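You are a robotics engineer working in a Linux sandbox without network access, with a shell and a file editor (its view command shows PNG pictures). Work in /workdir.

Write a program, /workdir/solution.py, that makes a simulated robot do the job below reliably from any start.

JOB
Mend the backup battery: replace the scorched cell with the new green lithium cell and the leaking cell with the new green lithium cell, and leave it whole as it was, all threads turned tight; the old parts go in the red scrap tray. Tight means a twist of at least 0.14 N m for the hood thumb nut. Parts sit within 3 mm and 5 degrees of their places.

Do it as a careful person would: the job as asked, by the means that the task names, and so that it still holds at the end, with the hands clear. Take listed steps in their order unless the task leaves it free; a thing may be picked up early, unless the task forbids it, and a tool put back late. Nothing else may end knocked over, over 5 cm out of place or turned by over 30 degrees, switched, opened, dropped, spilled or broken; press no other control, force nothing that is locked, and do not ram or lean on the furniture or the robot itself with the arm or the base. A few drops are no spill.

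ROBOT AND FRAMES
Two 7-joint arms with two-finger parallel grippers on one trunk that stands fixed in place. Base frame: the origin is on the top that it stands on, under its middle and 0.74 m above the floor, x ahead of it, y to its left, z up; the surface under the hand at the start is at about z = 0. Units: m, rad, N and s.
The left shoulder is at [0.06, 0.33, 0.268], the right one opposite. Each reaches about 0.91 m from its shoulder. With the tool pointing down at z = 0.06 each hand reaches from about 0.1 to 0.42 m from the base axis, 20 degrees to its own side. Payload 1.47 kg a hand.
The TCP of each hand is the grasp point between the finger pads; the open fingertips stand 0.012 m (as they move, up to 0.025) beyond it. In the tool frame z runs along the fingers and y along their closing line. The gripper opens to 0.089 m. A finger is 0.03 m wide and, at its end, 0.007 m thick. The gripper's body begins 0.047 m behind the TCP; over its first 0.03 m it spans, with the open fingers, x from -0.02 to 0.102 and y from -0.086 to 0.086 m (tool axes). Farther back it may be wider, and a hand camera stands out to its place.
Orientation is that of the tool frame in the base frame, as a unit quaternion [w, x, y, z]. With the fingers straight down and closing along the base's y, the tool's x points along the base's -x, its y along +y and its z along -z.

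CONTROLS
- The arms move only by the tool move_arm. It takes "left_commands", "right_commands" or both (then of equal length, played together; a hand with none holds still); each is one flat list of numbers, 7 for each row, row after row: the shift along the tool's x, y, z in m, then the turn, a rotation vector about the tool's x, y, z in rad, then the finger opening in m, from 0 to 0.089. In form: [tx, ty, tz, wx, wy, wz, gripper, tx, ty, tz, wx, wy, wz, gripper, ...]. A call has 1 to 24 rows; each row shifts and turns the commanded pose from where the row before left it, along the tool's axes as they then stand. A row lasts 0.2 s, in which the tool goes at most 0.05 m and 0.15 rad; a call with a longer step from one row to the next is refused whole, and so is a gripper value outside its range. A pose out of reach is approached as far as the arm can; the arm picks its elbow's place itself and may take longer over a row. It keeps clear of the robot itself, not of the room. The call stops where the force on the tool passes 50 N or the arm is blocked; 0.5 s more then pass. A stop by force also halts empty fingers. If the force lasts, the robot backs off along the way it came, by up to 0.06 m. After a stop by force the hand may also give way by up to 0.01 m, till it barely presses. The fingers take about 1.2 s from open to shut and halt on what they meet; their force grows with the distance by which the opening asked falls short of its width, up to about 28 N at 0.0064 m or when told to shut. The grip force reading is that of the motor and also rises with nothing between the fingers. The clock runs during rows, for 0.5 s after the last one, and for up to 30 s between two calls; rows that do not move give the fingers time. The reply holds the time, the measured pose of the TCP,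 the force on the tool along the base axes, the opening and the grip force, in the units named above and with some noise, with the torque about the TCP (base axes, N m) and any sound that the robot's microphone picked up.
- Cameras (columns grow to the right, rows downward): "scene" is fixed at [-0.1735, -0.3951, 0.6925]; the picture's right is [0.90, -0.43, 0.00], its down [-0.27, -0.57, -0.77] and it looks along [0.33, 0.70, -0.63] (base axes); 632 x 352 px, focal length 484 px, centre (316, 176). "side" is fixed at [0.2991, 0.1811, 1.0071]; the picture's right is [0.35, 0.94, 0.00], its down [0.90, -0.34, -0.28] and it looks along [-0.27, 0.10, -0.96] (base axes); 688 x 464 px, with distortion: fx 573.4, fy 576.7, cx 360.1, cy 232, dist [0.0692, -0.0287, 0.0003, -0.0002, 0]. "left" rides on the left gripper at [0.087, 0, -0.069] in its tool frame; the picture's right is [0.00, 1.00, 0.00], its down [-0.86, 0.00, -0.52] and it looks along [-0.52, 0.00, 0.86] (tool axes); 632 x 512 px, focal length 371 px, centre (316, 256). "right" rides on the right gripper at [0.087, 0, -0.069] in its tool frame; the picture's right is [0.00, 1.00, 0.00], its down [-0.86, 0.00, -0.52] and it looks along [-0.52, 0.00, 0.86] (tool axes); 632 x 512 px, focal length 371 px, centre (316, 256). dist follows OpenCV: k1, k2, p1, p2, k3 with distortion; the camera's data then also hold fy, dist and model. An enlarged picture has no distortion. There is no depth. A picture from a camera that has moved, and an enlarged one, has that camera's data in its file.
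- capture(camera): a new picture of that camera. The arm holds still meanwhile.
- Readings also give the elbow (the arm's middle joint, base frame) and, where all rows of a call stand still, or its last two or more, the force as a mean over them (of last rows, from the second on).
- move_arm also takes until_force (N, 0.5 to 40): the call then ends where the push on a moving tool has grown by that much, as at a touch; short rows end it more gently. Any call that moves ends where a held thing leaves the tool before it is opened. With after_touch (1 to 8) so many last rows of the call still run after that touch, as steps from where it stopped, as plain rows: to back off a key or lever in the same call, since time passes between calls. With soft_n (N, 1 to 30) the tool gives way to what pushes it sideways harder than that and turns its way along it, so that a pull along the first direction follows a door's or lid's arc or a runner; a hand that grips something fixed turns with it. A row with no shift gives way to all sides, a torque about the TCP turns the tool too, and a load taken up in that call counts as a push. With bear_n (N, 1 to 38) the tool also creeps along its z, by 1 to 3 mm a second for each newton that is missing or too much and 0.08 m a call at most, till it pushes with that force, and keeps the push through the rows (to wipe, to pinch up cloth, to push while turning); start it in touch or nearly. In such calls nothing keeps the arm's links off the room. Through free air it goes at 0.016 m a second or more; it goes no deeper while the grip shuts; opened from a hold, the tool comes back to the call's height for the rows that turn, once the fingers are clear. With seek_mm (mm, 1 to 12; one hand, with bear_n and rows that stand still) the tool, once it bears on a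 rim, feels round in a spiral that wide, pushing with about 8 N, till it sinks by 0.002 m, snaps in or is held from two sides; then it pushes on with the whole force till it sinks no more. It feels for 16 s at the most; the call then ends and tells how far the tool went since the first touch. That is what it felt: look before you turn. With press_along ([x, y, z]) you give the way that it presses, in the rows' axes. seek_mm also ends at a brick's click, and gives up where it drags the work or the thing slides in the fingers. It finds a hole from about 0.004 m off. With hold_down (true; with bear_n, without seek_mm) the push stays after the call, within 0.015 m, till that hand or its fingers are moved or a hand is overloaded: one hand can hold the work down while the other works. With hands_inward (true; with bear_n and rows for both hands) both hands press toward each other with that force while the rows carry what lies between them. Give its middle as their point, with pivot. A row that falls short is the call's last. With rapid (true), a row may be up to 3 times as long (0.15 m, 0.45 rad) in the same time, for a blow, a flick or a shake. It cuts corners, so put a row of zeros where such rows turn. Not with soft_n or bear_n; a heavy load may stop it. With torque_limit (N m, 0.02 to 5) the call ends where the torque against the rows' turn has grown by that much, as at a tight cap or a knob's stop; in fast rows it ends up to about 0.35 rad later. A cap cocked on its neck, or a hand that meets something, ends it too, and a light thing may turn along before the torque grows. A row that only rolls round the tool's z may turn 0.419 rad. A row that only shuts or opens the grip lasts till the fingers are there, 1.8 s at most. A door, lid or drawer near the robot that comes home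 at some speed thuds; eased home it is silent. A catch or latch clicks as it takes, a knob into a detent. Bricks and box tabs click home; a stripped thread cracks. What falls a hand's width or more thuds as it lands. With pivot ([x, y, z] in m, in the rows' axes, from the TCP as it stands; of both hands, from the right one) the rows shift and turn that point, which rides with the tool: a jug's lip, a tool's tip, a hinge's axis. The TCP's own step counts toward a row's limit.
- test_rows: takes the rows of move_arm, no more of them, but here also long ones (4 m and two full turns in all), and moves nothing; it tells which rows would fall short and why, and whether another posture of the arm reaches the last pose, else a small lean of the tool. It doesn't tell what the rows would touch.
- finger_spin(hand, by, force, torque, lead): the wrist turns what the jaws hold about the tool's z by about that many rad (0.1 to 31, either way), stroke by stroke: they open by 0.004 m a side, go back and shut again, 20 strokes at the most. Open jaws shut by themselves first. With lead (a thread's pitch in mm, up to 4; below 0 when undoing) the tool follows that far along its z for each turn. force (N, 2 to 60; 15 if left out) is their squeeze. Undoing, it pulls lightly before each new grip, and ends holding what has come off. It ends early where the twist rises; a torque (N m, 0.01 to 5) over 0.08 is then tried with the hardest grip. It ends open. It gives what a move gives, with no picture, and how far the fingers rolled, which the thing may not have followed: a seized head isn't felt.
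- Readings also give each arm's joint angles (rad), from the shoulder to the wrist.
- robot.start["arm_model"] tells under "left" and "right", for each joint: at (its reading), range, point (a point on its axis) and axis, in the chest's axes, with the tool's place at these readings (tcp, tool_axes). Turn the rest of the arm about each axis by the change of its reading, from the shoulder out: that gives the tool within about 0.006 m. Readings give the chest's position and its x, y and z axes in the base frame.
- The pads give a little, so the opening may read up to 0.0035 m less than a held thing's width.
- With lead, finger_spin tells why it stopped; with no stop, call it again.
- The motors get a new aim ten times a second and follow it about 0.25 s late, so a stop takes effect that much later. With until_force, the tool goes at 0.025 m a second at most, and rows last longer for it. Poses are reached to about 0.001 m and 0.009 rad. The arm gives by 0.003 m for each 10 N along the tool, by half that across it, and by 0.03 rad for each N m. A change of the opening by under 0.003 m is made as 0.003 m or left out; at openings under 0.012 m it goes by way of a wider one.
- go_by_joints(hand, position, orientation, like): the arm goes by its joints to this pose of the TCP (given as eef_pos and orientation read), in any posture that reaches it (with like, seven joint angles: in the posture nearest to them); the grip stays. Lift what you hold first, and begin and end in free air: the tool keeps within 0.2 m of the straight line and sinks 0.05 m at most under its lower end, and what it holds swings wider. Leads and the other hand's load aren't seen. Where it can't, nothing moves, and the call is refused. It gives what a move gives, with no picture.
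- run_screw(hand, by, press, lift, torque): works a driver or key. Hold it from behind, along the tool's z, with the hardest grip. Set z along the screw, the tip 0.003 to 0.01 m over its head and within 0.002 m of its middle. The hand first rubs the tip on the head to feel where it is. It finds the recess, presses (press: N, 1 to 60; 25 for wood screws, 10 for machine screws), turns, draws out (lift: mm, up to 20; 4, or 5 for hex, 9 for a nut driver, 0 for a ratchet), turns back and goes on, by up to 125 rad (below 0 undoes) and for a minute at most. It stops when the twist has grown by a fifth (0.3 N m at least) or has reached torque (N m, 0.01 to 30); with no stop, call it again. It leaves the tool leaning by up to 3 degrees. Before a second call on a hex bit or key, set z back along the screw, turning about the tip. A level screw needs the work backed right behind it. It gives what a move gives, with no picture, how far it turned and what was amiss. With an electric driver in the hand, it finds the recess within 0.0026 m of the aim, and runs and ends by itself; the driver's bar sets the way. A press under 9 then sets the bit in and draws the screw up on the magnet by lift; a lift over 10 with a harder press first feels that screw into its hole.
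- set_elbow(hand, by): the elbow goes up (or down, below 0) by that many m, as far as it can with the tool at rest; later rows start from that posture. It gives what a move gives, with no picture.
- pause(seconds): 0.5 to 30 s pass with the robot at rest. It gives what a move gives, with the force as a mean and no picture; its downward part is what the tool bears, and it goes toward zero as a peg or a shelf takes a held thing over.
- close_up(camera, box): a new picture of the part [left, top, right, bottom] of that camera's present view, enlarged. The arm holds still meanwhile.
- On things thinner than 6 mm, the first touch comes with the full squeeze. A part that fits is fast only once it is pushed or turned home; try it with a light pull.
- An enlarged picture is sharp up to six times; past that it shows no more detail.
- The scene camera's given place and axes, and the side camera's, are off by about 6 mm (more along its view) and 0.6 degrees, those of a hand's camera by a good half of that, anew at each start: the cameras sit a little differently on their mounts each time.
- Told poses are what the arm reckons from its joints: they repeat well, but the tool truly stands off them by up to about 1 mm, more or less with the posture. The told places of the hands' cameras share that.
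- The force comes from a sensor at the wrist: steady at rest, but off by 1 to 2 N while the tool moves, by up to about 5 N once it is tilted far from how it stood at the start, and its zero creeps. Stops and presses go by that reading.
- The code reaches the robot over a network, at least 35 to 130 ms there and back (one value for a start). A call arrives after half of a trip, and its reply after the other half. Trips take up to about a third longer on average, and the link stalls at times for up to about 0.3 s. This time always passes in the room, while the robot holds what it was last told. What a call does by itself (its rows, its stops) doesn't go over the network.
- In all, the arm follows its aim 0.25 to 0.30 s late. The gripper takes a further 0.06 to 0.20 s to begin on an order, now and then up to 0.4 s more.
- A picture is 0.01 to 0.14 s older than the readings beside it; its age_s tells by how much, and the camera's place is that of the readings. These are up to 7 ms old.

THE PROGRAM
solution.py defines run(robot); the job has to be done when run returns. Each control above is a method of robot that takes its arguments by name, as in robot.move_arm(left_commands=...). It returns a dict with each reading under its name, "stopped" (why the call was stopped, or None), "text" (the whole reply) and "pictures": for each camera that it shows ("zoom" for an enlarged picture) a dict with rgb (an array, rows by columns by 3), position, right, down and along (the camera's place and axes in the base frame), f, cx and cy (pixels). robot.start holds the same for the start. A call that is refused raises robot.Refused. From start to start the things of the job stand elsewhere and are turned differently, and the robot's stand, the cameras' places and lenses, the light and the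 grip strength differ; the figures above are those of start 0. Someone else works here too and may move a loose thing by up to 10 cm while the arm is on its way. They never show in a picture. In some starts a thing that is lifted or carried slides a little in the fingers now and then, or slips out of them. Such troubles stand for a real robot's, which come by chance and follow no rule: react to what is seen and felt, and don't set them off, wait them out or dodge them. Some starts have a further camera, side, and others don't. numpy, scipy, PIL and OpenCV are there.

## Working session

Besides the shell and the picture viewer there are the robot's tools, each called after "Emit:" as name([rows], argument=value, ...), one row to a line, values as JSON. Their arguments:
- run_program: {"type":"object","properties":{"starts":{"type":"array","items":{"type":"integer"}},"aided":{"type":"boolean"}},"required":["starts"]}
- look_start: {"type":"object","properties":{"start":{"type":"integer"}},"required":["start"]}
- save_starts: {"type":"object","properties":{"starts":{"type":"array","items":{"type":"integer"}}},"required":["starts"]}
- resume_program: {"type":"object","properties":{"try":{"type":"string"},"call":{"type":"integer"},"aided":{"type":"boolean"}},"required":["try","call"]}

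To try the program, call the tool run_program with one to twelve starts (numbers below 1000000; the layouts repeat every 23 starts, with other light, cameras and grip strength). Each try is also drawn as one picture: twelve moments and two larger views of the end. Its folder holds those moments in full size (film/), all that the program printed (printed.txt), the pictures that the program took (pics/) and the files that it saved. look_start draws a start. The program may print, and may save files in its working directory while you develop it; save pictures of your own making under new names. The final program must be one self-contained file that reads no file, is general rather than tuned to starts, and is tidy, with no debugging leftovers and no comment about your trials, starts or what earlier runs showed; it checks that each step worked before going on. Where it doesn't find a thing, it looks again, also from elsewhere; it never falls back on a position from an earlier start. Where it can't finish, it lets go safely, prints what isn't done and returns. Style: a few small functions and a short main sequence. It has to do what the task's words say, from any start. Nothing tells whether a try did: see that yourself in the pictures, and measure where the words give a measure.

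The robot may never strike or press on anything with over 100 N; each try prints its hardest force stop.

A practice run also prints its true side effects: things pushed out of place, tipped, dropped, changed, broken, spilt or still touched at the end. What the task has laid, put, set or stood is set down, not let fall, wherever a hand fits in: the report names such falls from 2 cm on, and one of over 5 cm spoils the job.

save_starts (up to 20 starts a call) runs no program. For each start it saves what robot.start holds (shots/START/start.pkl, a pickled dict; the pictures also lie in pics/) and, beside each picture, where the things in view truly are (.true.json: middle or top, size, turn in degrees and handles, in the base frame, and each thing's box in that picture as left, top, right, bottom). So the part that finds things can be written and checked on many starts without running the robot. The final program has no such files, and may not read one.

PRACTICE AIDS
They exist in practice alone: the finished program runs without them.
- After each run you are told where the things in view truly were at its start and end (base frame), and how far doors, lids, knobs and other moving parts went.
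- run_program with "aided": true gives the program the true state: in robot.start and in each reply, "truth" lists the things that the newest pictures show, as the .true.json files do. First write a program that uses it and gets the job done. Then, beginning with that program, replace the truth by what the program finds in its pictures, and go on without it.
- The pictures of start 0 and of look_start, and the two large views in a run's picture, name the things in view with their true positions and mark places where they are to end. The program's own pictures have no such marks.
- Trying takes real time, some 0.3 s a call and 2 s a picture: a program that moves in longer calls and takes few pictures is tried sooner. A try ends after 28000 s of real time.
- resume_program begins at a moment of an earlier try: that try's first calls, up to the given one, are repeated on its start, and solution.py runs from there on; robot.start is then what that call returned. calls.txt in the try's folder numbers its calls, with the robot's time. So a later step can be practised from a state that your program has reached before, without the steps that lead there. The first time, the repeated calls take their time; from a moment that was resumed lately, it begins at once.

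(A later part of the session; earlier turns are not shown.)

```bash
cd /workdir; ls; wc -l src/*.py; cat src/a_motion.py src/b_vision.py
```

```text
dev
pics
runs
shots
solution.py
src
start0
  177 src/a_motion.py
  209 src/b_vision.py
  248 src/c_room.py
  246 src/d_work.py
  276 src/e_job.py
 1156 total
import contextlib
import itertools

import cv2
import numpy as np
from scipy.optimize import least_squares
from scipy.spatial.transform import Rotation

SHOULDER, MAST = np.array([0.06, 0.33]), np.zeros(2)
ROOMY = 0.20
WIDE, HIGH, MOST_ROLL = 0.089, 0.34, 2.65
DOWN = np.diag([-1.0, 1.0, -1.0, 1.0])
inv, norm = np.linalg.inv, np.linalg.norm


class Trouble(Exception):
    """A step did not work."""


def shift(x=0.0, y=0.0, z=0.0):
    pose = np.eye(4)
    pose[:3, 3] = x, y, z
    return pose


def turn(x=0.0, y=0.0, z=0.0):
    pose = np.eye(4)
    pose[:3, :3] = Rotation.from_rotvec([x, y, z]).as_matrix()
    return pose


def from_step(step):
    return shift(*step[:3]) @ turn(*step[3:6])


def to_step(pose):
    return np.r_[pose[:3, 3], Rotation.from_matrix(pose[:3, :3]).as_rotvec()]


def apply(pose, points):
    return points @ pose[:3, :3].T + pose[:3, 3]


def yaw_of(pose):
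    return np.arctan2(-pose[..., 0, 1], pose[..., 1, 1])


def tool_pose(position, yaw, tilt=0.0):
    """Fingers down, camera looking along yaw; a positive tilt lowers the camera's side."""
    return shift(*position) @ turn(z=yaw) @ turn(y=-tilt) @ DOWN


def bearing(point):
    return np.arctan2(point[..., 1] - SHOULDER[1], point[..., 0] - SHOULDER[0])


def radius(point, centre=SHOULDER):
    return norm(point[..., :2] - centre, axis=-1)


def wrist(pose):
    return pose[..., :3, 3] - 0.3 * pose[..., :3, 2]


def wrist_roll(pose):
    """The hand's yaw against the arm's bearing; the wrist cannot pass through zero."""
    return (bearing(wrist(pose)) - yaw_of(pose)) % (2 * np.pi)


def awkwardness(pose):
    """How far the wrist is rolled from its middle; far more where it comes too near the arm's column."""
    too_near = radius(wrist(pose)) < 0.12 + 0.18 * norm(pose[..., :2, 2], axis=-1)
    return abs(wrist_roll(pose) - np.pi) + 10 * too_near


def spins(pose, count):
    return [pose @ turn(z=2 * np.pi * k / count) for k in range(count)]


def route(start, goal, height):
    """Poses up to that height, round the mast and the arm's column, and down to the goal."""
    ends = [wrist(start), wrist(goal)]
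    leans = [turn(z=-yaw_of(pose)) @ shift(*-pose[:3, 3]) @ pose for pose in (start, goal)]
    lean = to_step(inv(leans[0]) @ leans[1])
    length = norm(ends[1][:2] - ends[0][:2])
    count = int(max(length / 0.05, abs(wrist_roll(goal) - wrist_roll(start)) / 0.5, norm(lean) / 0.3)) + 1
    poses = []
    for t in np.linspace(0, 1, count + 1):
        point = (1 - t) * ends[0][:2] + t * ends[1][:2]
        for centre in (MAST, SHOULDER):
            least = min(ROOMY, radius(ends[0], centre) + 3 * t * length, radius(ends[1], centre) + 3 * (1 - t) * length)
            point = centre + (point - centre) * max(1, least / radius(point, centre))
        yaw = bearing(point) - (1 - t) * wrist_roll(start) - t * wrist_roll(goal)
        attitude = turn(z=yaw) @ leans[0] @ from_step(t * lean)
        poses.append(shift(*point - wrist(attitude)[:2], height) @ attitude)
    return poses + [goal]


class Arm:
    """Moves one arm to absolute poses and keeps track of its commanded pose."""

    def __init__(self, robot, side):
        self.robot, self.side, self.reply = robot, side, robot.start
        self.aim, self.opening = self.pose(), WIDE

    def read(self, name):
        return np.array(self.reply[f"{self.side}_{name}"])

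    def pose(self):
        w, x, y, z = self.read("orientation")
        return from_step(np.r_[self.read("eef_pos"), Rotation.from_quat([x, y, z, w]).as_rotvec()])

    def commands(self, steps):
        return {f"{self.side}_commands": [float(v) for step in steps for v in (*step, self.opening)]}

    def send(self, steps, trust=0.0, **limits):
        """Plays rows; returns why they stopped, or None."""
        for first in range(0, len(steps), 24):
            self.reply = self.robot.move_arm(**self.commands(steps[first:first + 24]), **limits)
            for step in steps[first:first + 24]:
                self.aim = self.aim @ from_step(step)
            miss = to_step(inv(self.aim) @ self.pose())
            if self.reply["stopped"] or norm(miss[:3]) > 0.006:
                self.aim = self.pose()
                return self.reply["stopped"] or "out of reach"
            self.aim = self.aim @ from_step(trust * miss)
        return None

    def move(self, poses, pace=0.045, trust=0.4, **limits):
        steps, here = [], self.aim
        for pose in poses:
            whole = to_step(inv(here) @ pose)
            count = int(max(norm(whole[:3]) / pace, norm(whole[3:]) / 0.14)) + 1
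            back = turn(*-whole[3:] / count)[:3, :3]
            steps += [np.r_[np.linalg.matrix_power(back, k) @ whole[:3], whole[3:]] / count for k in range(count)]
            here = pose
        return self.send(steps, trust, **limits)

    def reaches(self, poses):
        steps = [to_step(inv(a) @ b) for a, b in zip([self.aim] + poses, poses)]
        return "every row is in reach" in self.robot.test_rows(**self.commands(steps))["text"]

    def fingers(self, opening):
        self.opening = opening
        self.send([np.zeros(6)])
        return float(self.read("gripper_width"))

    def straighten(self):
        """Brings the elbow back up over the line from the shoulder to the hand."""
        if abs(np.sin(self.read("joint angles")[2])) > 0.5:
            self.reply = self.robot.set_elbow(hand=self.side, by=0.3)

    def take_posture(self, pose, joints):
        """Goes to the pose in the posture nearest to these angles; needs free air round the hand."""
        x, y, z, w = Rotation.from_matrix(pose[:3, :3]).as_quat().tolist()
        self.reply = self.robot.go_by_joints(hand=self.side, position=pose[:3, 3].tolist(), orientation=[w, x, y, z],
                                             like=list(map(float, joints)))
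        self.aim = self.pose()

    def unfold(self):
        """Goes up, and turns a twisted shoulder or a flipped wrist back."""
        self.move([shift(z=max(0, HIGH - self.aim[2, 3])) @ self.aim])
        joints, rest = self.read("joint angles"), tool_pose((0.25, 0.45, 0.38), np.pi)
        if abs(joints[2]) > 1.2 or abs(joints[4]) > 2 or joints[5] < 0:
            self.move(route(self.aim, rest, 0.38))
            self.take_posture(rest, [-0.56, -0.8, 0, 2.3, 0, 1.6, -0.56])

    def swing_aside(self):
        """Leans the elbow to the side on which the folded arm can pass its own column."""
        joints = self.read("joint angles")
        if joints[2] > -0.1:
            self.take_posture(self.aim, joints + (joints[2] + 0.3) * np.array([0.7, 0, -1, 0, -1, 0, 0.7]))

    def felt(self):
        """Mean force and torque at rest."""
        self.send([np.zeros(6)] * 2)
        return np.r_[self.read("contact_force"), self.read("ft_torque")]


# Colour classes: least and greatest log(red/green), log(green/blue) and log brightness.
COLOURS = {
    "wood": ((0.11, 0.245, -2.0), (0.23, 0.415, 2.0)),
    "grey": ((-0.08, -0.04, -0.45), (0.10, 0.20, 2.0)),
    "dark": ((-0.20, -0.15, -5.0), (0.20, 0.22, -0.4)),
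    "black": ((-0.3, -0.3, -5.0), (0.5, 0.7, -0.35)),
    "green": ((-2.0, 0.18, -3.0), (-0.12, 1.0, 2.0)),
    "red": ((0.45, -0.25, -3.0), (2.5, 0.35, 2.0)),
    "brass": ((0.05, 0.55, -3.0), (0.75, 2.0, 2.0)),
    "not wood": ((0.07, 0.19, -5.0), (0.28, 0.48, 2.0)),
}
WOOD = np.array([0.17, 0.33, 0.0], np.float32)
BINS, UP = 8, (0, 0, 1)
rng = np.random.default_rng(0)


def marks_at(points, tangents, normals, colour=None, bulge=0.0):
    """Rows of place, direction, facing, outline offset and picture layer (-1 for an edge)."""
    layer = BINS + list(COLOURS).index(colour) if colour else -1
    return np.hstack([*np.broadcast_arrays(points, tangents, normals), np.full((len(points), 2), (bulge, layer))])


def circle(size, z=0.0, colour=None, wall=False, count=24):
    angles = np.arange(count) * 2 * np.pi / count
    out = np.c_[np.cos(angles), np.sin(angles), 0 * angles]
    return marks_at(out * size + (0, 0, z), np.cross(UP, out), out if wall else UP, colour)


def line(a, b, colour=None, bulge=0.0, count=12):
    return marks_at(np.linspace(a, b, count + 2)[1:-1], np.subtract(b, a), UP, colour, bulge)


def rectangle(length, width, z=0.0, colour=None):
    corners = np.array([(1, 1, 2), (1, -1, 2), (-1, -1, 2), (-1, 1, 2)]) * (length, width, z) / 2
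    return np.vstack([line(a, b, colour, count=int(6 + 70 * norm(a - b))) for a, b in zip(corners, np.roll(corners, 1, 0))])


def walls(size, top, bottom, colour=None):
    return np.vstack([line((0, 0, top), (0, 0, bottom), colour, bulge, 8) for bulge in (size, -size)])


def bands(size, heights, colour=None):
    return np.vstack([circle(size, z, colour, True, 12) for z in heights])


def moved(marks, *offset):
    return marks + np.r_[offset, np.zeros(8)]


def pair(marks, spacing):
    return np.vstack([moved(marks, x, 0, 0) for x in (-spacing, spacing)])


def box(low, high, step=0.006):
    """Points on the faces of a box."""
    axes = [np.linspace(a, b, int(abs(b - a) / step) + 2) for a, b in zip(low, high)]
    points = np.stack(np.meshgrid(*axes), -1).reshape(-1, 3)
    return points[(np.isclose(points, low) | np.isclose(points, high)).any(1)]


def finger_reach(opening):
    return np.interp(opening, [0.02, 0.04, 0.055, 0.07, WIDE], [0.0253, 0.0243, 0.0221, 0.0189, 0.0125])


def finger_boxes(opening):
    tip = finger_reach(opening)
    return [box((-0.015, side * (opening / 2 + inner), tip - back), (0.015, side * (opening / 2 + outer), tip - front))
            for side in (-1, 1)
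            for inner, outer, front, back in ((0, 0.007, 0, 0.022), (0, 0.013, 0.022, 0.06), (0.005, 0.042, 0.045, 0.075))]


def hand_points(opening):
    """Points on the fingers, their knuckles, the gripper's body, the camera and the wrist."""
    knuckles = 0.052 + 0.38 * opening
    return np.vstack([*finger_boxes(opening), box((-0.02, -knuckles, -0.077), (0.02, knuckles, -0.04)),
                      box((-0.02, -0.055, -0.077), (0.04, 0.055, -0.047)), box((0.04, -0.023, -0.105), (0.118, 0.023, -0.052)),
                      box((-0.06, -0.048, -0.33), (0.048, 0.048, -0.077), 0.015)])


def chroma(rgb):
    light = np.log(cv2.GaussianBlur(rgb.astype(np.float32), (0, 0), 1.0) + 6)
    return cv2.transform(light, np.array([(1, -1, 0), (0, 1, -1), (0, 1, 0)], np.float32))


def wood_colour(pictures):
    pixels = np.vstack([chroma(picture["rgb"])[::4, ::4].reshape(-1, 3) for picture in pictures])
    return np.median(pixels[(abs(pixels[:, :2] - (0.17, 0.4)) < (0.22, 0.2)).all(1)], 0)


def edge_layers(rgb):
    """How clearly an edge of each direction runs through each pixel, from 0 to 1."""
    smooth = cv2.GaussianBlur(rgb.astype(np.float32), (0, 0), 0.9)
    gx, gy = (cv2.Sobel(smooth, -1, *order) / 8 for order in ((1, 0), (0, 1)))
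    xx, xy, yy = (cv2.transform(a * b, np.ones((1, 3))) for a, b in ((gx, gx), (gx, gy), (gy, gy)))
    nearby = cv2.blur(cv2.dilate(xx + yy, np.ones((5, 5))), (5, 5)) + (1.5 + 0.025 * smooth[..., 1]) ** 2
    angles = np.arange(BINS, dtype=np.float32) * np.float32(2 * np.pi / BINS)
    layers = [np.maximum((xx - yy) * np.cos(a) + 2 * xy * np.sin(a), 0) / nearby for a in angles]
    return [0.8 * layer + 0.6 * cv2.GaussianBlur(layer, (0, 0), 3) for layer in layers]


class View:
    """A picture of the hand's camera, as layers of edges and colours."""
    mount, calibrated = np.eye(4), False

    def __init__(self, picture, wood, hidden=()):
        self.told = shift(*picture["position"])
        self.told[:3, :3] = np.c_[picture["right"], picture["down"], picture["along"]]
        self.focal, self.centre = picture["f"], np.array([picture["cx"], picture["cy"]]) - 0.5
        self.colour = colour = chroma(picture["rgb"]) - wood + WOOD
        masks = {name: cv2.inRange(colour, *limits) / np.float32(255) for name, limits in COLOURS.items()}
        masks["brass"][picture["rgb"][..., 0] > 250] = 1
        masks = [cv2.blur(1 - mask if name.startswith("not") else mask, (3, 3)) for name, mask in masks.items()]
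        self.layers = np.array(edge_layers(picture["rgb"]) + masks)
        blind = np.pad(np.zeros(np.subtract(colour.shape[:2], 4), np.uint8), 2, constant_values=1)
        for points in hidden:
            cv2.fillConvexPoly(blind, cv2.convexHull(self.project(points).astype(np.int32)), 1)
        self.layers[:, cv2.dilate(blind, np.ones((5, 5))) > 0] = np.nan

    def layer(self, colour):
        return self.layers[BINS + list(COLOURS).index(colour)]

    def pixels(self, seen):
        return seen[..., :2] / np.maximum(seen[..., 2:], 0.005) * self.focal + self.centre

    def project(self, points):
        return self.pixels(apply(inv(self.told @ View.mount), points))

    def sample(self, points):
        """The colours at these points; NaN where the view is blocked."""
        pixels = self.project(points)[None].astype(np.float32)
        return cv2.remap(self.colour + 0 * self.layers[0, ..., None], pixels, None, cv2.INTER_LINEAR, borderMode=cv2.BORDER_REPLICATE)[0]

    def match(self, marks, poses):
        """How well each mark shows at each pose, and how much it counts there."""
        seen = (inv(self.told @ View.mount) @ poses).astype(np.float32)
        marks = marks.astype(np.float32)
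        point, tangent, normal = (marks[:, i:i + 3] @ seen[:, :3, :3].swapaxes(1, 2) for i in (0, 3, 6))
        point += seen[:, None, :3, 3]
        across = np.cross(point, tangent)
        pixel = self.pixels(point + marks[:, 9:10] * across / norm(across, axis=2, keepdims=True)).astype(np.float32)
        direction = np.round(np.arctan2(across[..., 1], across[..., 0]) * (BINS / np.pi)) % BINS
        height, width = self.layers.shape[1:]
        rows = pixel[..., 1].clip(0, height - 1) + height * np.where(marks[:, 10] < 0, direction, marks[:, 10])
        value = cv2.remap(self.layers.reshape(-1, width), pixel[..., 0].clip(0, width - 1), rows, cv2.INTER_LINEAR)
        facing = (-3 * (normal * point).sum(2) / norm(point, axis=2)).clip(0, 1)
        return np.nan_to_num(value), np.where(marks[:, 9] != 0, 1, facing) * np.isfinite(value)


def score(marks, views, poses):
    """Geometric mean of how well the edges and each of the colours show, for each pose."""
    layers = np.unique(marks[:, 10])
    groups = np.float32(marks[:, 10:] == layers)
    shown, counted = 0, 0.04 * len(views) * groups.sum(0)
    for view in views:
        value, weight = view.match(marks, poses)
        shown, counted = shown + (value * weight) @ groups, counted + weight @ groups
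    shares = np.where(layers < 0, 1, groups.sum(0) / max(1, (marks[:, 10] >= 0).sum()))
    return np.exp(np.log(0.03 + shown / counted) @ shares / shares.sum())


def best_of(marks, views, poses, count):
    scores = np.concatenate([score(marks, views, poses[i:i + 2000]) for i in range(0, len(poses), 2000)])
    return np.argsort(-scores)[:count]


def fit(marks, views, guess, spread, tries=600):
    """The best pose within the spread (shifts and turns in the guess's axes) and its score."""
    def poses(steps):
        result = np.tile(np.eye(4), (len(steps), 1, 1))
        result[:, :3, 3], result[:, :3, :3] = steps[:, :3], Rotation.from_rotvec(steps[:, 3:]).as_matrix()
        return guess @ result

    spread = np.array(spread)
    steps = rng.uniform(-1, 1, (tries, 6)) * rng.uniform(0, 1, (tries, 1)) ** 0.5 * spread
    steps[0] = 0
    steps = steps[best_of(marks, views, poses(steps), 40)]
    scores = score(marks, views, poses(steps))
    for _ in range(150):
        a, b, leader = steps[rng.permutation(40)], steps[rng.permutation(40)], np.argsort(-scores)[rng.integers(8, size=40)]
        trial = (steps + rng.uniform(0.3, 1, (40, 1)) * (steps[leader] - steps) + 0.6 * (a - b)).clip(-spread, spread)
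        fresh = score(marks, views, poses(trial))
        steps[fresh > scores], scores = trial[fresh > scores], np.maximum(fresh, scores)
        if np.ptp(scores) < 0.001:
            break
    return poses(steps)[scores.argmax()], scores.max()


def calibrate(views, nuts):
    """Finds how the camera sits on its mount, from two nuts seen in many views."""
    values = np.r_[np.zeros(6), np.ravel(nuts)]
    for reach in (0.014, 0.004):
        View.mount, sights = from_step(values), []
        for view, i in itertools.product(views, (6, 9)):
            pose, quality = fit(NUT, [view], shift(*values[i:i + 3]), [reach] * 3 + [0] * 3, 2500)
            if quality > 0.6:
                sights.append((view, i, view.project(pose[:3, 3])))

        def misses(trial):
            View.mount = from_step(trial)
            pixels = [view.project(trial[i:i + 3]) - pixel for view, i, pixel in sights]
            return np.r_[np.ravel(pixels) / 0.4, trial[:6] / 0.006, (trial[8::3] - NUT_TOP) / 0.0006]

        values = least_squares(misses, values, x_scale=0.001, loss="soft_l1").x
    if len(sights) < 8 or np.percentile(abs(misses(values)), 80) > 2.5:
        raise Trouble("the views of the battery do not agree")
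    View.calibrated = True
    note("calibrated", len(sights), values[:6] * 1000, np.percentile(abs(misses(values)), [50, 80, 100]), norm(values[6:8] - values[9:11]))
```

```bash
cd /workdir; cat src/c_room.py
```

```text
# The parts, each in its own frame: origin in the middle of its top, x along its length.
STUD, NUT_TOP, SOCKETS, PITCH, THREAD = 0.074, 0.107, (-0.045, -0.015, 0.015, 0.045), 0.0008, 0.005
NUT = np.vstack([circle(0.0109, count=32), circle(0.0109, -0.013, wall=True), circle(0.0024, count=12),
                 circle(0.007, colour="brass", count=12), bands(0.0105, [-0.0065], "brass")])
HOOD = np.vstack([rectangle(0.176, 0.052), pair(circle(0.003, count=10), STUD), rectangle(0.168, 0.044, colour="grey")])
BOARD = np.vstack([rectangle(0.168, 0.038), pair(circle(0.005, 0.0144, count=16), STUD),
                   rectangle(0.16, 0.032, colour="red"), circle(0.006, 0.012, "dark", count=8)])
CELL_TOP = np.vstack([circle(0.0072, -0.0006), circle(0.0036, count=12)])
CELL = np.vstack([CELL_TOP, walls(0.0092, -0.001, -0.065), bands(0.0092, [-0.0008, -0.065])])
PLUS_END = np.vstack([bands(0.0092, [-0.003, -0.0085]), bands(0.0092, [-0.0018], "green"), bands(0.0092, [-0.0058], "black")])
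NEW_CELL = np.vstack([CELL, PLUS_END, bands(0.0092, [-0.012, -0.028, -0.044, -0.061], "green")])
OLD_CELL = np.vstack([CELL, circle(0.0082, -0.0008, "green", count=12),
                      bands(0.0092, [-0.005, -0.02, -0.04, -0.06], "not wood")])
BASE = np.vstack([rectangle(0.176, 0.064, 0.008), rectangle(0.168, 0.058, 0.008, "dark")])
STUDS = pair(np.vstack([walls(0.0025, NUT_TOP, 0.095), circle(0.0023, NUT_TOP, count=10)]), STUD)
TRAY = np.vstack([rectangle(0.11, 0.13), rectangle(0.09, 0.11, -0.01, "red")])
HOLDER = np.vstack([rectangle(0.1, 0.06, -0.014), pair(circle(0.0125, count=16), 0.024), rectangle(0.09, 0.03, -0.014, "dark")])
LYING = shift(0.0325, 0, 0.0092) @ turn(y=np.pi / 2)


def block(length, width, bottom, top=0.0):
    return box((-length / 2, -width / 2, bottom), (length / 2, width / 2, top), 0.004)


# kind: marks, body, height of the grip, width between the fingers, depth to which it is threaded on or in
KINDS = {
    "nut": (NUT, [block(0.02, 0.02, -0.013)], 0.0005, 0.022, 0.008),
    "hood": (HOOD, [block(0.176, 0.052, -0.023)], -0.009, 0.052, 0.016),
    "board": (BOARD, [block(0.168, 0.038, -0.003), block(0.16, 0.02, 0, 0.015)], 0.0135, 0.022, 0.031),
    "new cell": (NEW_CELL, [block(0.016, 0.016, -0.065)], -0.011, 0.0184, 0.017),
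    "old cell": (OLD_CELL, [block(0.016, 0.016, -0.065)], -0.011, 0.0184, 0.017),
    "battery": (BASE, [block(0.176, 0.064, 0, 0.008), block(0.12, 0.028, 0, 0.027), STUDS[:, :3]], 0.085, 0.052, 0),
    "tray": (TRAY, [block(0.11, 0.13, -0.026, -0.022), TRAY[TRAY[:, 10] < 0, :3]], 0, 0, 0),
    "holder": (HOLDER, [block(0.1, 0.06, -0.02, -0.014), block(0.072, 0.024, -0.02)], 0, 0, 0),
}


class Part:
    """A thing of the job. Its seat is its pose in the battery, if it has one."""

    def __init__(self, kind, seat=None):
        self.kind, self.seat, self.mounted = kind, seat, seat is not None
        self.pose = self.last = None
        self.marks, body, self.hold, self.width, self.entry = KINDS[kind]
        self.body = np.vstack(body)
        self.low, self.high = self.body.min(0), self.body.max(0)
        self.round, self.cell = self.high[0] < 0.02, kind.endswith("cell")
        self.upright = shift(z=-self.low[2])
        self.rests = [self.upright, shift(z=0.071), LYING, LYING] if self.cell else [self.upright]

    def lose(self):
        self.pose, self.last = None, self.pose

    def middle(self, pose):
        return apply(pose, (self.low + self.high) / 2)

    def covers(self, point, margin=0.0):
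        inside = apply(inv(self.pose), point)
        return (inside > self.low - margin).all() and (inside < self.high + margin).all()

    def spread(self, pose, sideways, upward, turning):
        """The search range in the part's own axes, for a part that rests on something level."""
        level = abs(pose[2, :3])
        return np.r_[sideways + level * (upward - sideways), level * turning * (not self.round or level[2] < 0.5)]


def grow(image, size):
    return cv2.dilate(image, cv2.getStructuringElement(cv2.MORPH_ELLIPSE, (2 * round(size) + 1,) * 2))


class Room:
    """Heights over the bench: space is free wherever a camera has seen bare wood through it."""
    CORNER, STEP, SHAPE, TALL = np.array([-0.1, -0.5]), 0.004, (190, 310), 0.3
    GRID = np.stack(np.indices(SHAPE), -1) * STEP + CORNER

    def __init__(self, views):
        self.heights = np.full(self.SHAPE, self.TALL, np.float32)
        for view in views:
            wood = cv2.morphologyEx(np.uint8(view.layer("wood") > 0.5), cv2.MORPH_OPEN, np.ones((5, 5)))
            for z in np.arange(0, min(self.TALL, view.told[2, 3] - 0.05), 0.008):
                pixels = view.project(np.dstack([self.GRID, np.full(self.SHAPE, z)])).astype(np.float32)
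                self.heights[(cv2.remap(wood, pixels, None, cv2.INTER_NEAREST) > 0) & (self.heights > z)] = z
        self.heights = cv2.morphologyEx(self.heights, cv2.MORPH_CLOSE, np.ones((3, 3)))
        column = radius(self.GRID) < 0.085
        self.heights[column] = np.minimum(self.heights[column], 0.012)
        self.heights[-4:] = self.heights[radius(self.GRID, MAST) < 0.03] = 1.0

    def cells(self, points):
        index = np.round((points[..., :2] - self.CORNER) / self.STEP).astype(int).clip(0, np.subtract(self.SHAPE, 1))
        return index[..., 0], index[..., 1]

    def stamp(self, points, heights):
        np.maximum.at(heights, self.cells(points), points[:, 2])
        return heights

    def footprint(self, points, margin):
        return grow(self.stamp(points + (0, 0, 1), 0 * self.heights), margin / self.STEP) > 0

    def agreement(self, points, known):
        """Near 1 where these points fill a bump of the map that has bare wood or known parts round it."""
        around = self.footprint(points, 0.012) & ~self.footprint(points, 0.004)
        bare = (self.heights == 0) | self.footprint(known, 0.008)
        return (grow(self.heights, 2)[self.cells(points)] > 0).mean() * (0.1 + 0.9 * bare[around].mean())

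    def search(self, marks, views, rests, allowed):
        """Likely poses of a part that rests anywhere on the bench, best first and well apart."""
        places = self.GRID[(self.heights > 0) & (self.heights < 0.2)]
        poses = np.tile(np.eye(4), (50000, 1, 1))
        poses[:, :3, :3] = Rotation.from_rotvec(np.outer(rng.uniform(0, 2 * np.pi, len(poses)), UP)).as_matrix()
        poses[:, :2, 3] = rng.choice(places, len(poses)) + rng.uniform(-0.002, 0.002, (len(poses), 2))
        poses = poses @ rng.choice(rests, len(poses))
        colours = marks[marks[:, 10] >= 0]
        poses = poses[best_of(colours[::len(colours) // 16], views, poses, 3000)]
        seeds = []
        for pose in poses[best_of(marks, views, poses, 600)]:
            if len(seeds) < 6 and allowed(pose) and all(norm(pose[:3, 3] - seed[:3, 3]) > 0.015 for seed in seeds):
                seeds.append(pose)
        return seeds


class Bench:
    """What is known of the things on the bench."""

    def __init__(self):
        self.battery, self.tray, self.holder = Part("battery"), Part("tray"), Part("holder")
        self.nuts = [Part("nut", shift(x, 0, NUT_TOP)) for x in (-STUD, STUD)]
        self.hood, self.board = Part("hood", shift(z=0.094)), Part("board", shift(z=0.0766))
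        self.cells = [Part("old cell", shift(x, 0, 0.075)) for x in SOCKETS]
        self.spares = [Part("new cell"), Part("new cell")]
        self.parts = [self.battery, self.tray, self.holder, self.hood, self.board, *self.nuts, *self.spares, *self.cells]
        self.room = self.home = None

    def others(self, part):
        """The parts of known place, without this one and what is mounted on it."""
        return [other for other in self.parts
                if other.pose is not None and other is not part and not (other.mounted and part is self.battery)]

    def bodies(self, without):
        return np.vstack([np.zeros((1, 3)), *(apply(part.pose, part.body) for part in self.others(without))])

    def heights(self, without, margin=0.0):
        return grow(self.room.stamp(self.bodies(without), self.room.heights.copy()), margin / Room.STEP)

    def marks(self, part):
        if part is not self.battery:
            return part.marks
        nuts = [nut for nut in self.nuts if nut.mounted]
        covers = [cover for cover in (self.hood, self.board) if cover.mounted][:1]
        cells = [cell for cell in self.cells + self.spares if cell.mounted and not covers]
        return np.vstack([BASE, *[STUDS] * (2 - len(nuts)), *(moved(top.marks, *top.seat[:3, 3]) for top in nuts + covers),
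                          *(moved(CELL_TOP, *cell.seat[:3, 3]) for cell in cells)])

    def update(self, part, pose):
        part.pose = pose
        for other in self.parts:
            if other.mounted and part is self.battery:
                other.pose = pose @ other.seat

    def overlap(self, points, poses, margin, without):
        """How far the points would have to rise to pass clear at all these poses."""
        points = np.array([apply(pose, points) for pose in poses])
        return (self.heights(without, margin)[self.room.cells(points)] - points[..., 2]).max()

    def free_poses(self, part, rest, grip):
        """Poses of a held part on the bare bench, the near, roomy and handy ones first."""
        if not -0.35 > (rest @ inv(grip))[2, 2] or abs((rest @ inv(grip))[2, 1]) > 0.1:
            return []
        bare = self.heights(part) == 0
        for lying in (other for other in self.others(part) if other.pose[2, 2] < 0.7):
            bare &= ~self.room.footprint(apply(lying.pose, lying.body), 0.03)
        clear = cv2.distanceTransform(np.uint8(bare), cv2.DIST_L2, 3) * Room.STEP
        spots = Room.GRID[::3, ::3][(clear[::3, ::3] > 0.03) & (abs(radius(Room.GRID[::3, ::3]) - 0.33) < 0.13)]
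        poses = np.array([shift(*spot) @ frame @ rest for frame in spins(turn(z=yaw_of(part.pose)), 16) for spot in spots])
        outline = box(part.low, part.high, 0.02) @ poses[:, :3, :3].swapaxes(1, 2) + poses[:, None, :3, 3]
        room = clear[self.room.cells(outline)].min(1)
        roll = awkwardness(poses @ inv(grip))
        cost = (norm(poses[:, :2, 3] - part.pose[:2, 3], axis=1) - 5 * np.minimum(room, 0.04) + 0.03 * roll
                + 2 * np.maximum(abs(radius(poses[:, :3, 3]) - 0.31) - 0.07, 0))
        return [poses[i] for i in np.argsort(cost) if room[i] > 0.012 and roll[i] < MOST_ROLL]

    def confirm(self, part, views, least, reach=0.008):
        """Refines a part's pose; tells whether it is still about where it was."""
        pose, quality = fit(self.marks(part), views, part.pose, part.spread(part.pose, reach, 0.002 if len(views) > 1 else 0.0005, 12 * reach))
        if part.kind == "new cell" and pose[2, 2] < 0.5 and len(views) > 1:
            other = pose @ shift(z=-0.0325) @ turn(x=np.pi) @ shift(z=0.0325)
            both = np.array([pose, fit(part.marks, views, other, part.spread(other, 0.012, 0.002, 0.1))[0]])
            note("polarity", score(PLUS_END, views, both), score(part.marks, views, both))
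            pose = both[(score(PLUS_END, views, both) * score(part.marks, views, both)).argmax()]
        note("confirm", part.kind, quality, (pose - part.pose)[:3, 3] * 1000, pose[:3, 3], np.degrees(yaw_of(pose)))
        if quality > least:
            self.update(part, pose)
        return quality > least

    def find(self, part, views):
        """Searches the whole bench for a part."""
        def allowed(pose):
            return not any(other.covers(part.middle(pose), 0.003) for other in self.others(part)
                           if other not in (self.tray, self.holder))

        marks, reach = self.marks(part), 0.01 if part.round else 0.016
        fits = [fit(marks, views, seed, part.spread(seed, reach, 0.003, 0.3), 300)
                for seed in self.room.search(marks, views, part.rests, allowed)]
        fits = [(pose, quality * self.room.agreement(apply(pose, part.body), self.bodies(part)) * allowed(pose))
                for pose, quality in fits]
        pose, quality = max(fits, key=lambda found: found[1], default=(None, 0))
        note("find", part.kind, quality, *["(%.0f %.0f %.0f up%.1f: %.2f)" % (*p[:3, 3] * 1000, p[2, 2], q) for p, q in fits])
        if quality > 0.28:
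            reverse = part.last is not None and pose[:3, 0] @ part.last[:3, 0] < 0
            self.update(part, pose @ turn(z=np.pi * reverse))
            self.confirm(part, views, 0.28)

    def check(self, part, views):
        """Refines the pose of a part from close views; it has to be where it is expected."""
        if not views or (part.mounted and not self.confirm(self.battery, views, 0.25)):
            raise Trouble("the battery is not where it was")
        if not self.confirm(part, views, 0.25 if part is self.battery else 0.33):
            part.mounted = False
            raise Trouble(f"the {part.kind} is not where it should be")

    def seated(self, part):
        return part.mounted and norm((part.pose - self.battery.pose @ part.seat)[:3, 3]) < 0.003

    def check_seat(self, part, views):
        """Looks whether a part that seems loose sits on the battery after all."""
        seat = self.battery.pose @ part.seat
        pose, quality = fit(part.marks, views, seat, part.spread(seat, 0.006, 0.006, 0.05))
        note("in seat?", part.kind, quality, (pose - seat)[:3, 3] * 1000)
        if quality > 0.4:
            part.pose, part.mounted = pose, True

    def take_stock(self, views, parts):
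        """Maps the bench anew and finds those of the parts that are loose."""
        self.room = Room(views)
        for part in parts:
            if part.seat is not None and not part.mounted and self.battery.pose is not None:
                self.check_seat(part, views)
        loose = [part for part in parts if not part.mounted]
        for part in loose:
            if part.pose is not None and not self.confirm(part, views, 0.33):
                part.lose()
        for part in loose:
            if part.pose is None:
                self.find(part, views)
            if self.battery.pose is None:
                raise Trouble("the battery is not to be seen")
        self.room.heights[self.room.footprint(self.bodies(None), 0.012)] = 0
```

```bash
cd /workdir; cat src/d_work.py
```

```text
SURVEY = [(0.25, 0.52, -70), (0.30, 0.28, -90), (0.28, 0.05, -110), (0.30, -0.15, -180), (0.40, 0.02, -180),
          (0.45, 0.26, -180), (0.36, 0.50, -180), (0.29, 0.36, -260), (0.28, 0.12, -270), (0.26, -0.12, -270)]
PAD, SPARE = 0.014, 0.016
# Grips of a lying cell: the hand's yaw against its plus end, the tilt and the distance from that end.
RAISING_GRIPS = [(0, -0.96, 0.025), (0, -0.84, 0.015), (np.pi, 0.44, 0.025), (np.pi, 0.44, 0.013)]
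CARRYING_GRIPS = [(yaw, tilt, along) for tilt in (0, 0.26, 0.44, -0.5) for along in (0.03, 0.012, 0.053) for yaw in (0, np.pi)]


def grasps(part, pose):
    """Tool poses that hold the part at that pose, the plainest first."""
    if part.cell and pose[2, 2] < 0.7:
        heading = np.arctan2(pose[1, 2], pose[0, 2])
        tools = [tool_pose(apply(pose, np.array([0, 0, -along])), heading + yaw, tilt) @ shift(z=-PAD)
                 for yaw, tilt, along in RAISING_GRIPS + CARRYING_GRIPS]
    else:
        frames = spins(pose, 12 if part.round and not (part.cell and part.mounted) else 2)
        edge = 0.006 if part.round else 0.02 * (part.kind == "battery")
        tools = [tool for tilt, along in ((0, 0), (0, edge), (0, -edge), (0.26, 0), (0.52, 0), (0.52, edge), (-0.52, -edge))
                 for tool in sorted((frame @ tool_pose((0, 0, part.hold), 0, tilt) @ shift(along, 0, -PAD) for frame in frames),
                                    key=awkwardness)]
    tips = np.vstack(finger_boxes(part.width))
    return [shift(z=max(0, 0.002 - apply(tool, tips)[:, 2].min())) @ tool for tool in tools]


class Worker:
    """The left arm with its camera, at work on the bench."""

    def __init__(self, robot):
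        self.robot, self.arm, self.bench = robot, Arm(robot, "left"), Bench()
        self.held = self.grip = self.wood = self.free_force = None

    def load(self):
        return apply(self.grip, self.held.body) if self.held else np.zeros((0, 3))

    def hand(self):
        """Points on the hand, with the room that it needs to let go."""
        return hand_points(self.held.width + SPARE if self.held else self.arm.opening)

    def lack(self, poses):
        """How much higher the hand and its load have to be to pass these poses."""
        points = np.vstack([self.hand(), self.load()])
        return max(0, self.bench.overlap(points, poses, 0.024, self.held) + 0.012)

    def path(self, goal, part=None, margin=0.004):
        """A clear way to the goal, where the fingers may be round that part, or None."""
        if awkwardness(goal) > MOST_ROLL or self.bench.overlap(self.hand(), [goal], margin, part or self.held) > 0:
            return None
        height = max(self.arm.aim[2, 3], goal[2, 3])
        height += self.lack(route(self.arm.aim, goal, height)[:-1])
        poses = route(self.arm.aim, goal, height)
        return poses if height < 0.45 and self.arm.reaches(poses) else None

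    def follow(self, poses, **options):
        stop = self.arm.move(poses, **options)
        if self.held:
            self.bench.update(self.held, self.arm.pose() @ self.grip)
        if stop:
            raise Trouble(f"the arm stopped: {stop.split(';')[0]}")
        if len(poses) > 1:
            self.arm.straighten()

    def rise(self, height):
        self.follow([shift(z=height) @ self.arm.aim], pace=0.01, until_force=12)

    def approach(self, goal, part=None):
        poses = self.path(goal, part)
        if poses is None:
            raise Trouble("there is no clear way down")
        self.follow(poses[:-1])

    def descend(self, goal, part=None):
        self.approach(goal, part)
        if radius(goal[:3, 3]) < 0.195 and goal[2, 3] < 0.1 and goal[2, 2] < -0.99:
            self.arm.swing_aside()
        self.follow([goal], pace=0.01, until_force=4)
        self.free_force = self.arm.felt()
        note("   arrived", to_step(inv(goal) @ self.arm.pose()) * 1000)

    def picture(self, *hidden):
        hidden = [apply(self.arm.pose(), points) for points in [*finger_boxes(self.arm.read("gripper_width")), *hidden] if len(points)]
        return self.robot.capture(camera="left")["pictures"]["left"], hidden

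    def view(self, *hidden):
        picture, hidden = self.picture(*hidden)
        return View(picture, self.wood, hidden)

    def views_from(self, spots, count):
        views = []
        for spot in spots:
            poses = self.path(spot) if len(views) < count else None
            if poses:
                self.follow(poses)
                views.append(self.view(self.load()))
        return views

    def locate(self, part, goal):
        """Looks at a part from two low places beside the goal and refines its pose."""
        asides = (0.09, 0.13, 0.06) if self.held and not self.held.round else (0.05, 0.1, 0.01)
        spots = [goal @ shift(y=side * aside) for aside in asides for side in (1, -1)]
        lifts = [(max(0.04, self.lack([spot])) + more, i) for more in (0, 0.06) for i, spot in enumerate(spots)]
        lifts.sort(key=lambda lift: lift[0] + 0.045 * (lift[1] // 2))
        views = self.views_from([shift(z=height) @ spots[i] for height, i in lifts], 2)
        self.bench.check(part, views)
        return views

    def survey(self):
        """Looks over the whole bench; the first time it also calibrates the camera."""
        self.arm.fingers(WIDE)
        self.arm.unfold()
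        pictures = []
        for x, y, yaw in SURVEY + rng.uniform(-1, 1, (len(SURVEY), 3)) * (0.015, 0.015, 10):
            poses = route(self.arm.aim, tool_pose((x, y, HIGH), np.radians(yaw)), max(HIGH, self.arm.aim[2, 3]))
            if self.arm.reaches(poses):
                self.follow(poses)
                pictures.append(self.picture())
        self.wood = wood_colour([picture for picture, _ in pictures])
        views = [View(picture, self.wood, hidden) for picture, hidden in pictures]
        if not View.calibrated:
            self.bench.take_stock(views, [self.bench.battery])
            nuts = sorted((nut.pose[:3, 3] for nut in self.bench.nuts), key=radius, reverse=True)
            views += self.views_from([tool_pose((*nut[:2], z), bearing(nut) - roll * np.pi / 2) for nut in nuts
                                      for z, roll in ((0.22, 3), (0.22, 2), (0.22, 1), (0.14, 1), (0.14, 2), (0.14, 3))], 6)
            calibrate(views, nuts)
            self.bench.check(self.bench.battery, views[-3:])
        self.bench.take_stock(views, self.bench.parts)

    def choose(self, part, wanted=lambda tool: True):
        if part.pose is None:
            raise Trouble(f"the {part.kind} is not to be seen")
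        self.arm.fingers(part.width + SPARE)
        return next((tool for tool in grasps(part, part.pose) if wanted(tool) and self.path(tool, part)), None)

    def shut_on(self, part):
        width = self.arm.fingers(0.0)
        if not -0.004 < width - part.width < 0.002:
            raise Trouble(f"the fingers missed the {part.kind}")

    def take(self, part):
        """Shuts the fingers, which centres the part between them, and lifts it clear."""
        self.shut_on(part)
        across = part.pose[:3, :3].T @ self.arm.pose()[:3, 1]
        self.grip = inv(self.arm.pose()) @ part.pose @ turn(z=np.arctan(-across[0] / (across[1] or 1e-9)))
        self.grip[1, 3] = 0
        self.held = part
        if part.mounted:
            self.draw_out()
        else:
            self.rise(0.012)

    def draw_out(self):
        """Lifts the held part off the battery, unless it proves to be fast there."""
        part, low = self.held, self.arm.aim
        part.mounted = False
        self.rise(0.012 + part.entry)
        if (self.free_force - self.arm.felt())[2] > 2.5:
            self.follow([low], pace=0.002)
            self.held, part.mounted = None, True
            raise Trouble(f"the {part.kind} is fast on the battery")

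    def reach(self, part, tool):
        """Brings the open fingers round a part and looks whether it is still there."""
        self.descend(tool, part)
        quality = fit(self.bench.marks(part), [self.view()], part.pose, part.spread(part.pose, 0.002, 0.001, 0.02))[1]
        note("   between", quality)
        if quality < 0.3:
            raise Trouble(f"the {part.kind} is not between the fingers")

    def pick(self, part, wanted=lambda tool: True):
        for act in (self.locate, self.reach):
            tool = self.choose(part, wanted)
            if tool is None:
                raise Trouble(f"the {part.kind} is out of reach")
            act(part, tool)
        self.take(part)

    def check_grip(self):
        """Looks whether the held part has slid along or down in the fingers, and allows for it."""
        tool, views, marks = self.arm.pose(), [self.view()], self.bench.marks(self.held)
        fits = [fit(marks, views, tool @ self.grip, (along, 0.0008, down, 0, 0.01, 0.005), 1500)
                for along, down in ((0.0015, 0.0015), (0.01 + self.held.high[0] / 2, 0.0015), (0.0015, 0.02))]
        pose, quality = max(fits, key=lambda found: found[1])
        note("   grip", self.held.kind, fits[0][1], quality, tool[:3, :3].T @ (pose - tool @ self.grip)[:3, 3] * 1000)
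        slid = quality > max(fits[0][1] + 0.05, 0.3)
        if slid:
            self.grip = inv(tool) @ pose
            note("   SLID")
        return slid

    def lower(self, z, force):
        """Goes straight down towards that height until a touch; returns how far above it the hand is."""
        stop = self.arm.move([shift(z=z - 0.01 - self.arm.aim[2, 3]) @ self.arm.aim], pace=0.002, until_force=force)
        if self.arm.read("gripper_width") < 0.008:
            raise Trouble(f"the {self.held.kind} has left the fingers")
        note("   lower", bool(stop), (self.arm.pose()[2, 3] - z) * 1000)
        return self.arm.pose()[2, 3] - z

    def let_go(self):
        part, self.held = self.held, None
        self.arm.fingers(part.width + SPARE)
        self.rise(0.04)

    def put(self, goal, seated=False):
        """Lowers the held part to the goal, feeling its way into a seat, lets go and looks at it."""
        part, tool = self.held, goal @ inv(self.grip)
        self.descend(shift(z=0.006 + (part.entry if seated else 0.006)) @ tool)
        short = self.lower(tool[2, 3], 4)
        for feel in (False, True, False, True):
            if seated and short > 0.0045:
                if feel:
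                    self.arm.send([np.zeros(6)] * 3, 1.0, bear_n=5, seek_mm=3, press_along=(-self.arm.aim[2, :3]).tolist())
                short = self.lower(tool[2, 3], 6)
        if short > (0.0045 if seated else 0.009):
            if seated:
                self.draw_out()
            raise Trouble(f"the {part.kind} does not go down")
        landed = goal.copy()
        landed[:2, 3] = (self.arm.pose() @ self.grip)[:2, 3]
        self.bench.update(part, landed)
        part.mounted = seated
        self.let_go()
        if seated:
            self.locate(part, tool)
        else:
            self.bench.check(part, [self.view()])

    def reachable(self, *choices, margin=0.004):
        """The first goal for the held part that the hand can get to; of each choice only so many are tried."""
        for goals in choices:
            for goal in itertools.islice(goals, 300):
                if self.path(goal @ inv(self.grip), margin=margin):
                    return goal
        raise Trouble(f"there is no place for the {self.held.kind}")

    def park(self, wanted=lambda goal: True):
        """Sets the held part down on a free spot: upright, or else a cell so that it can be stood up next."""
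        part = self.held
        self.check_grip()
        upright = filter(wanted, self.bench.free_poses(part, part.upright, self.grip))
        lying = (goal for rest in spins(LYING, 2) * part.cell for goal in self.bench.free_poses(part, rest, self.grip)
                 if self.path(grasps(part, goal)[0], margin=0.012))
        goal = self.reachable(upright, lying, margin=0.012)
        self.approach(goal @ inv(self.grip))
        self.check_grip()
        self.put(goal)
```

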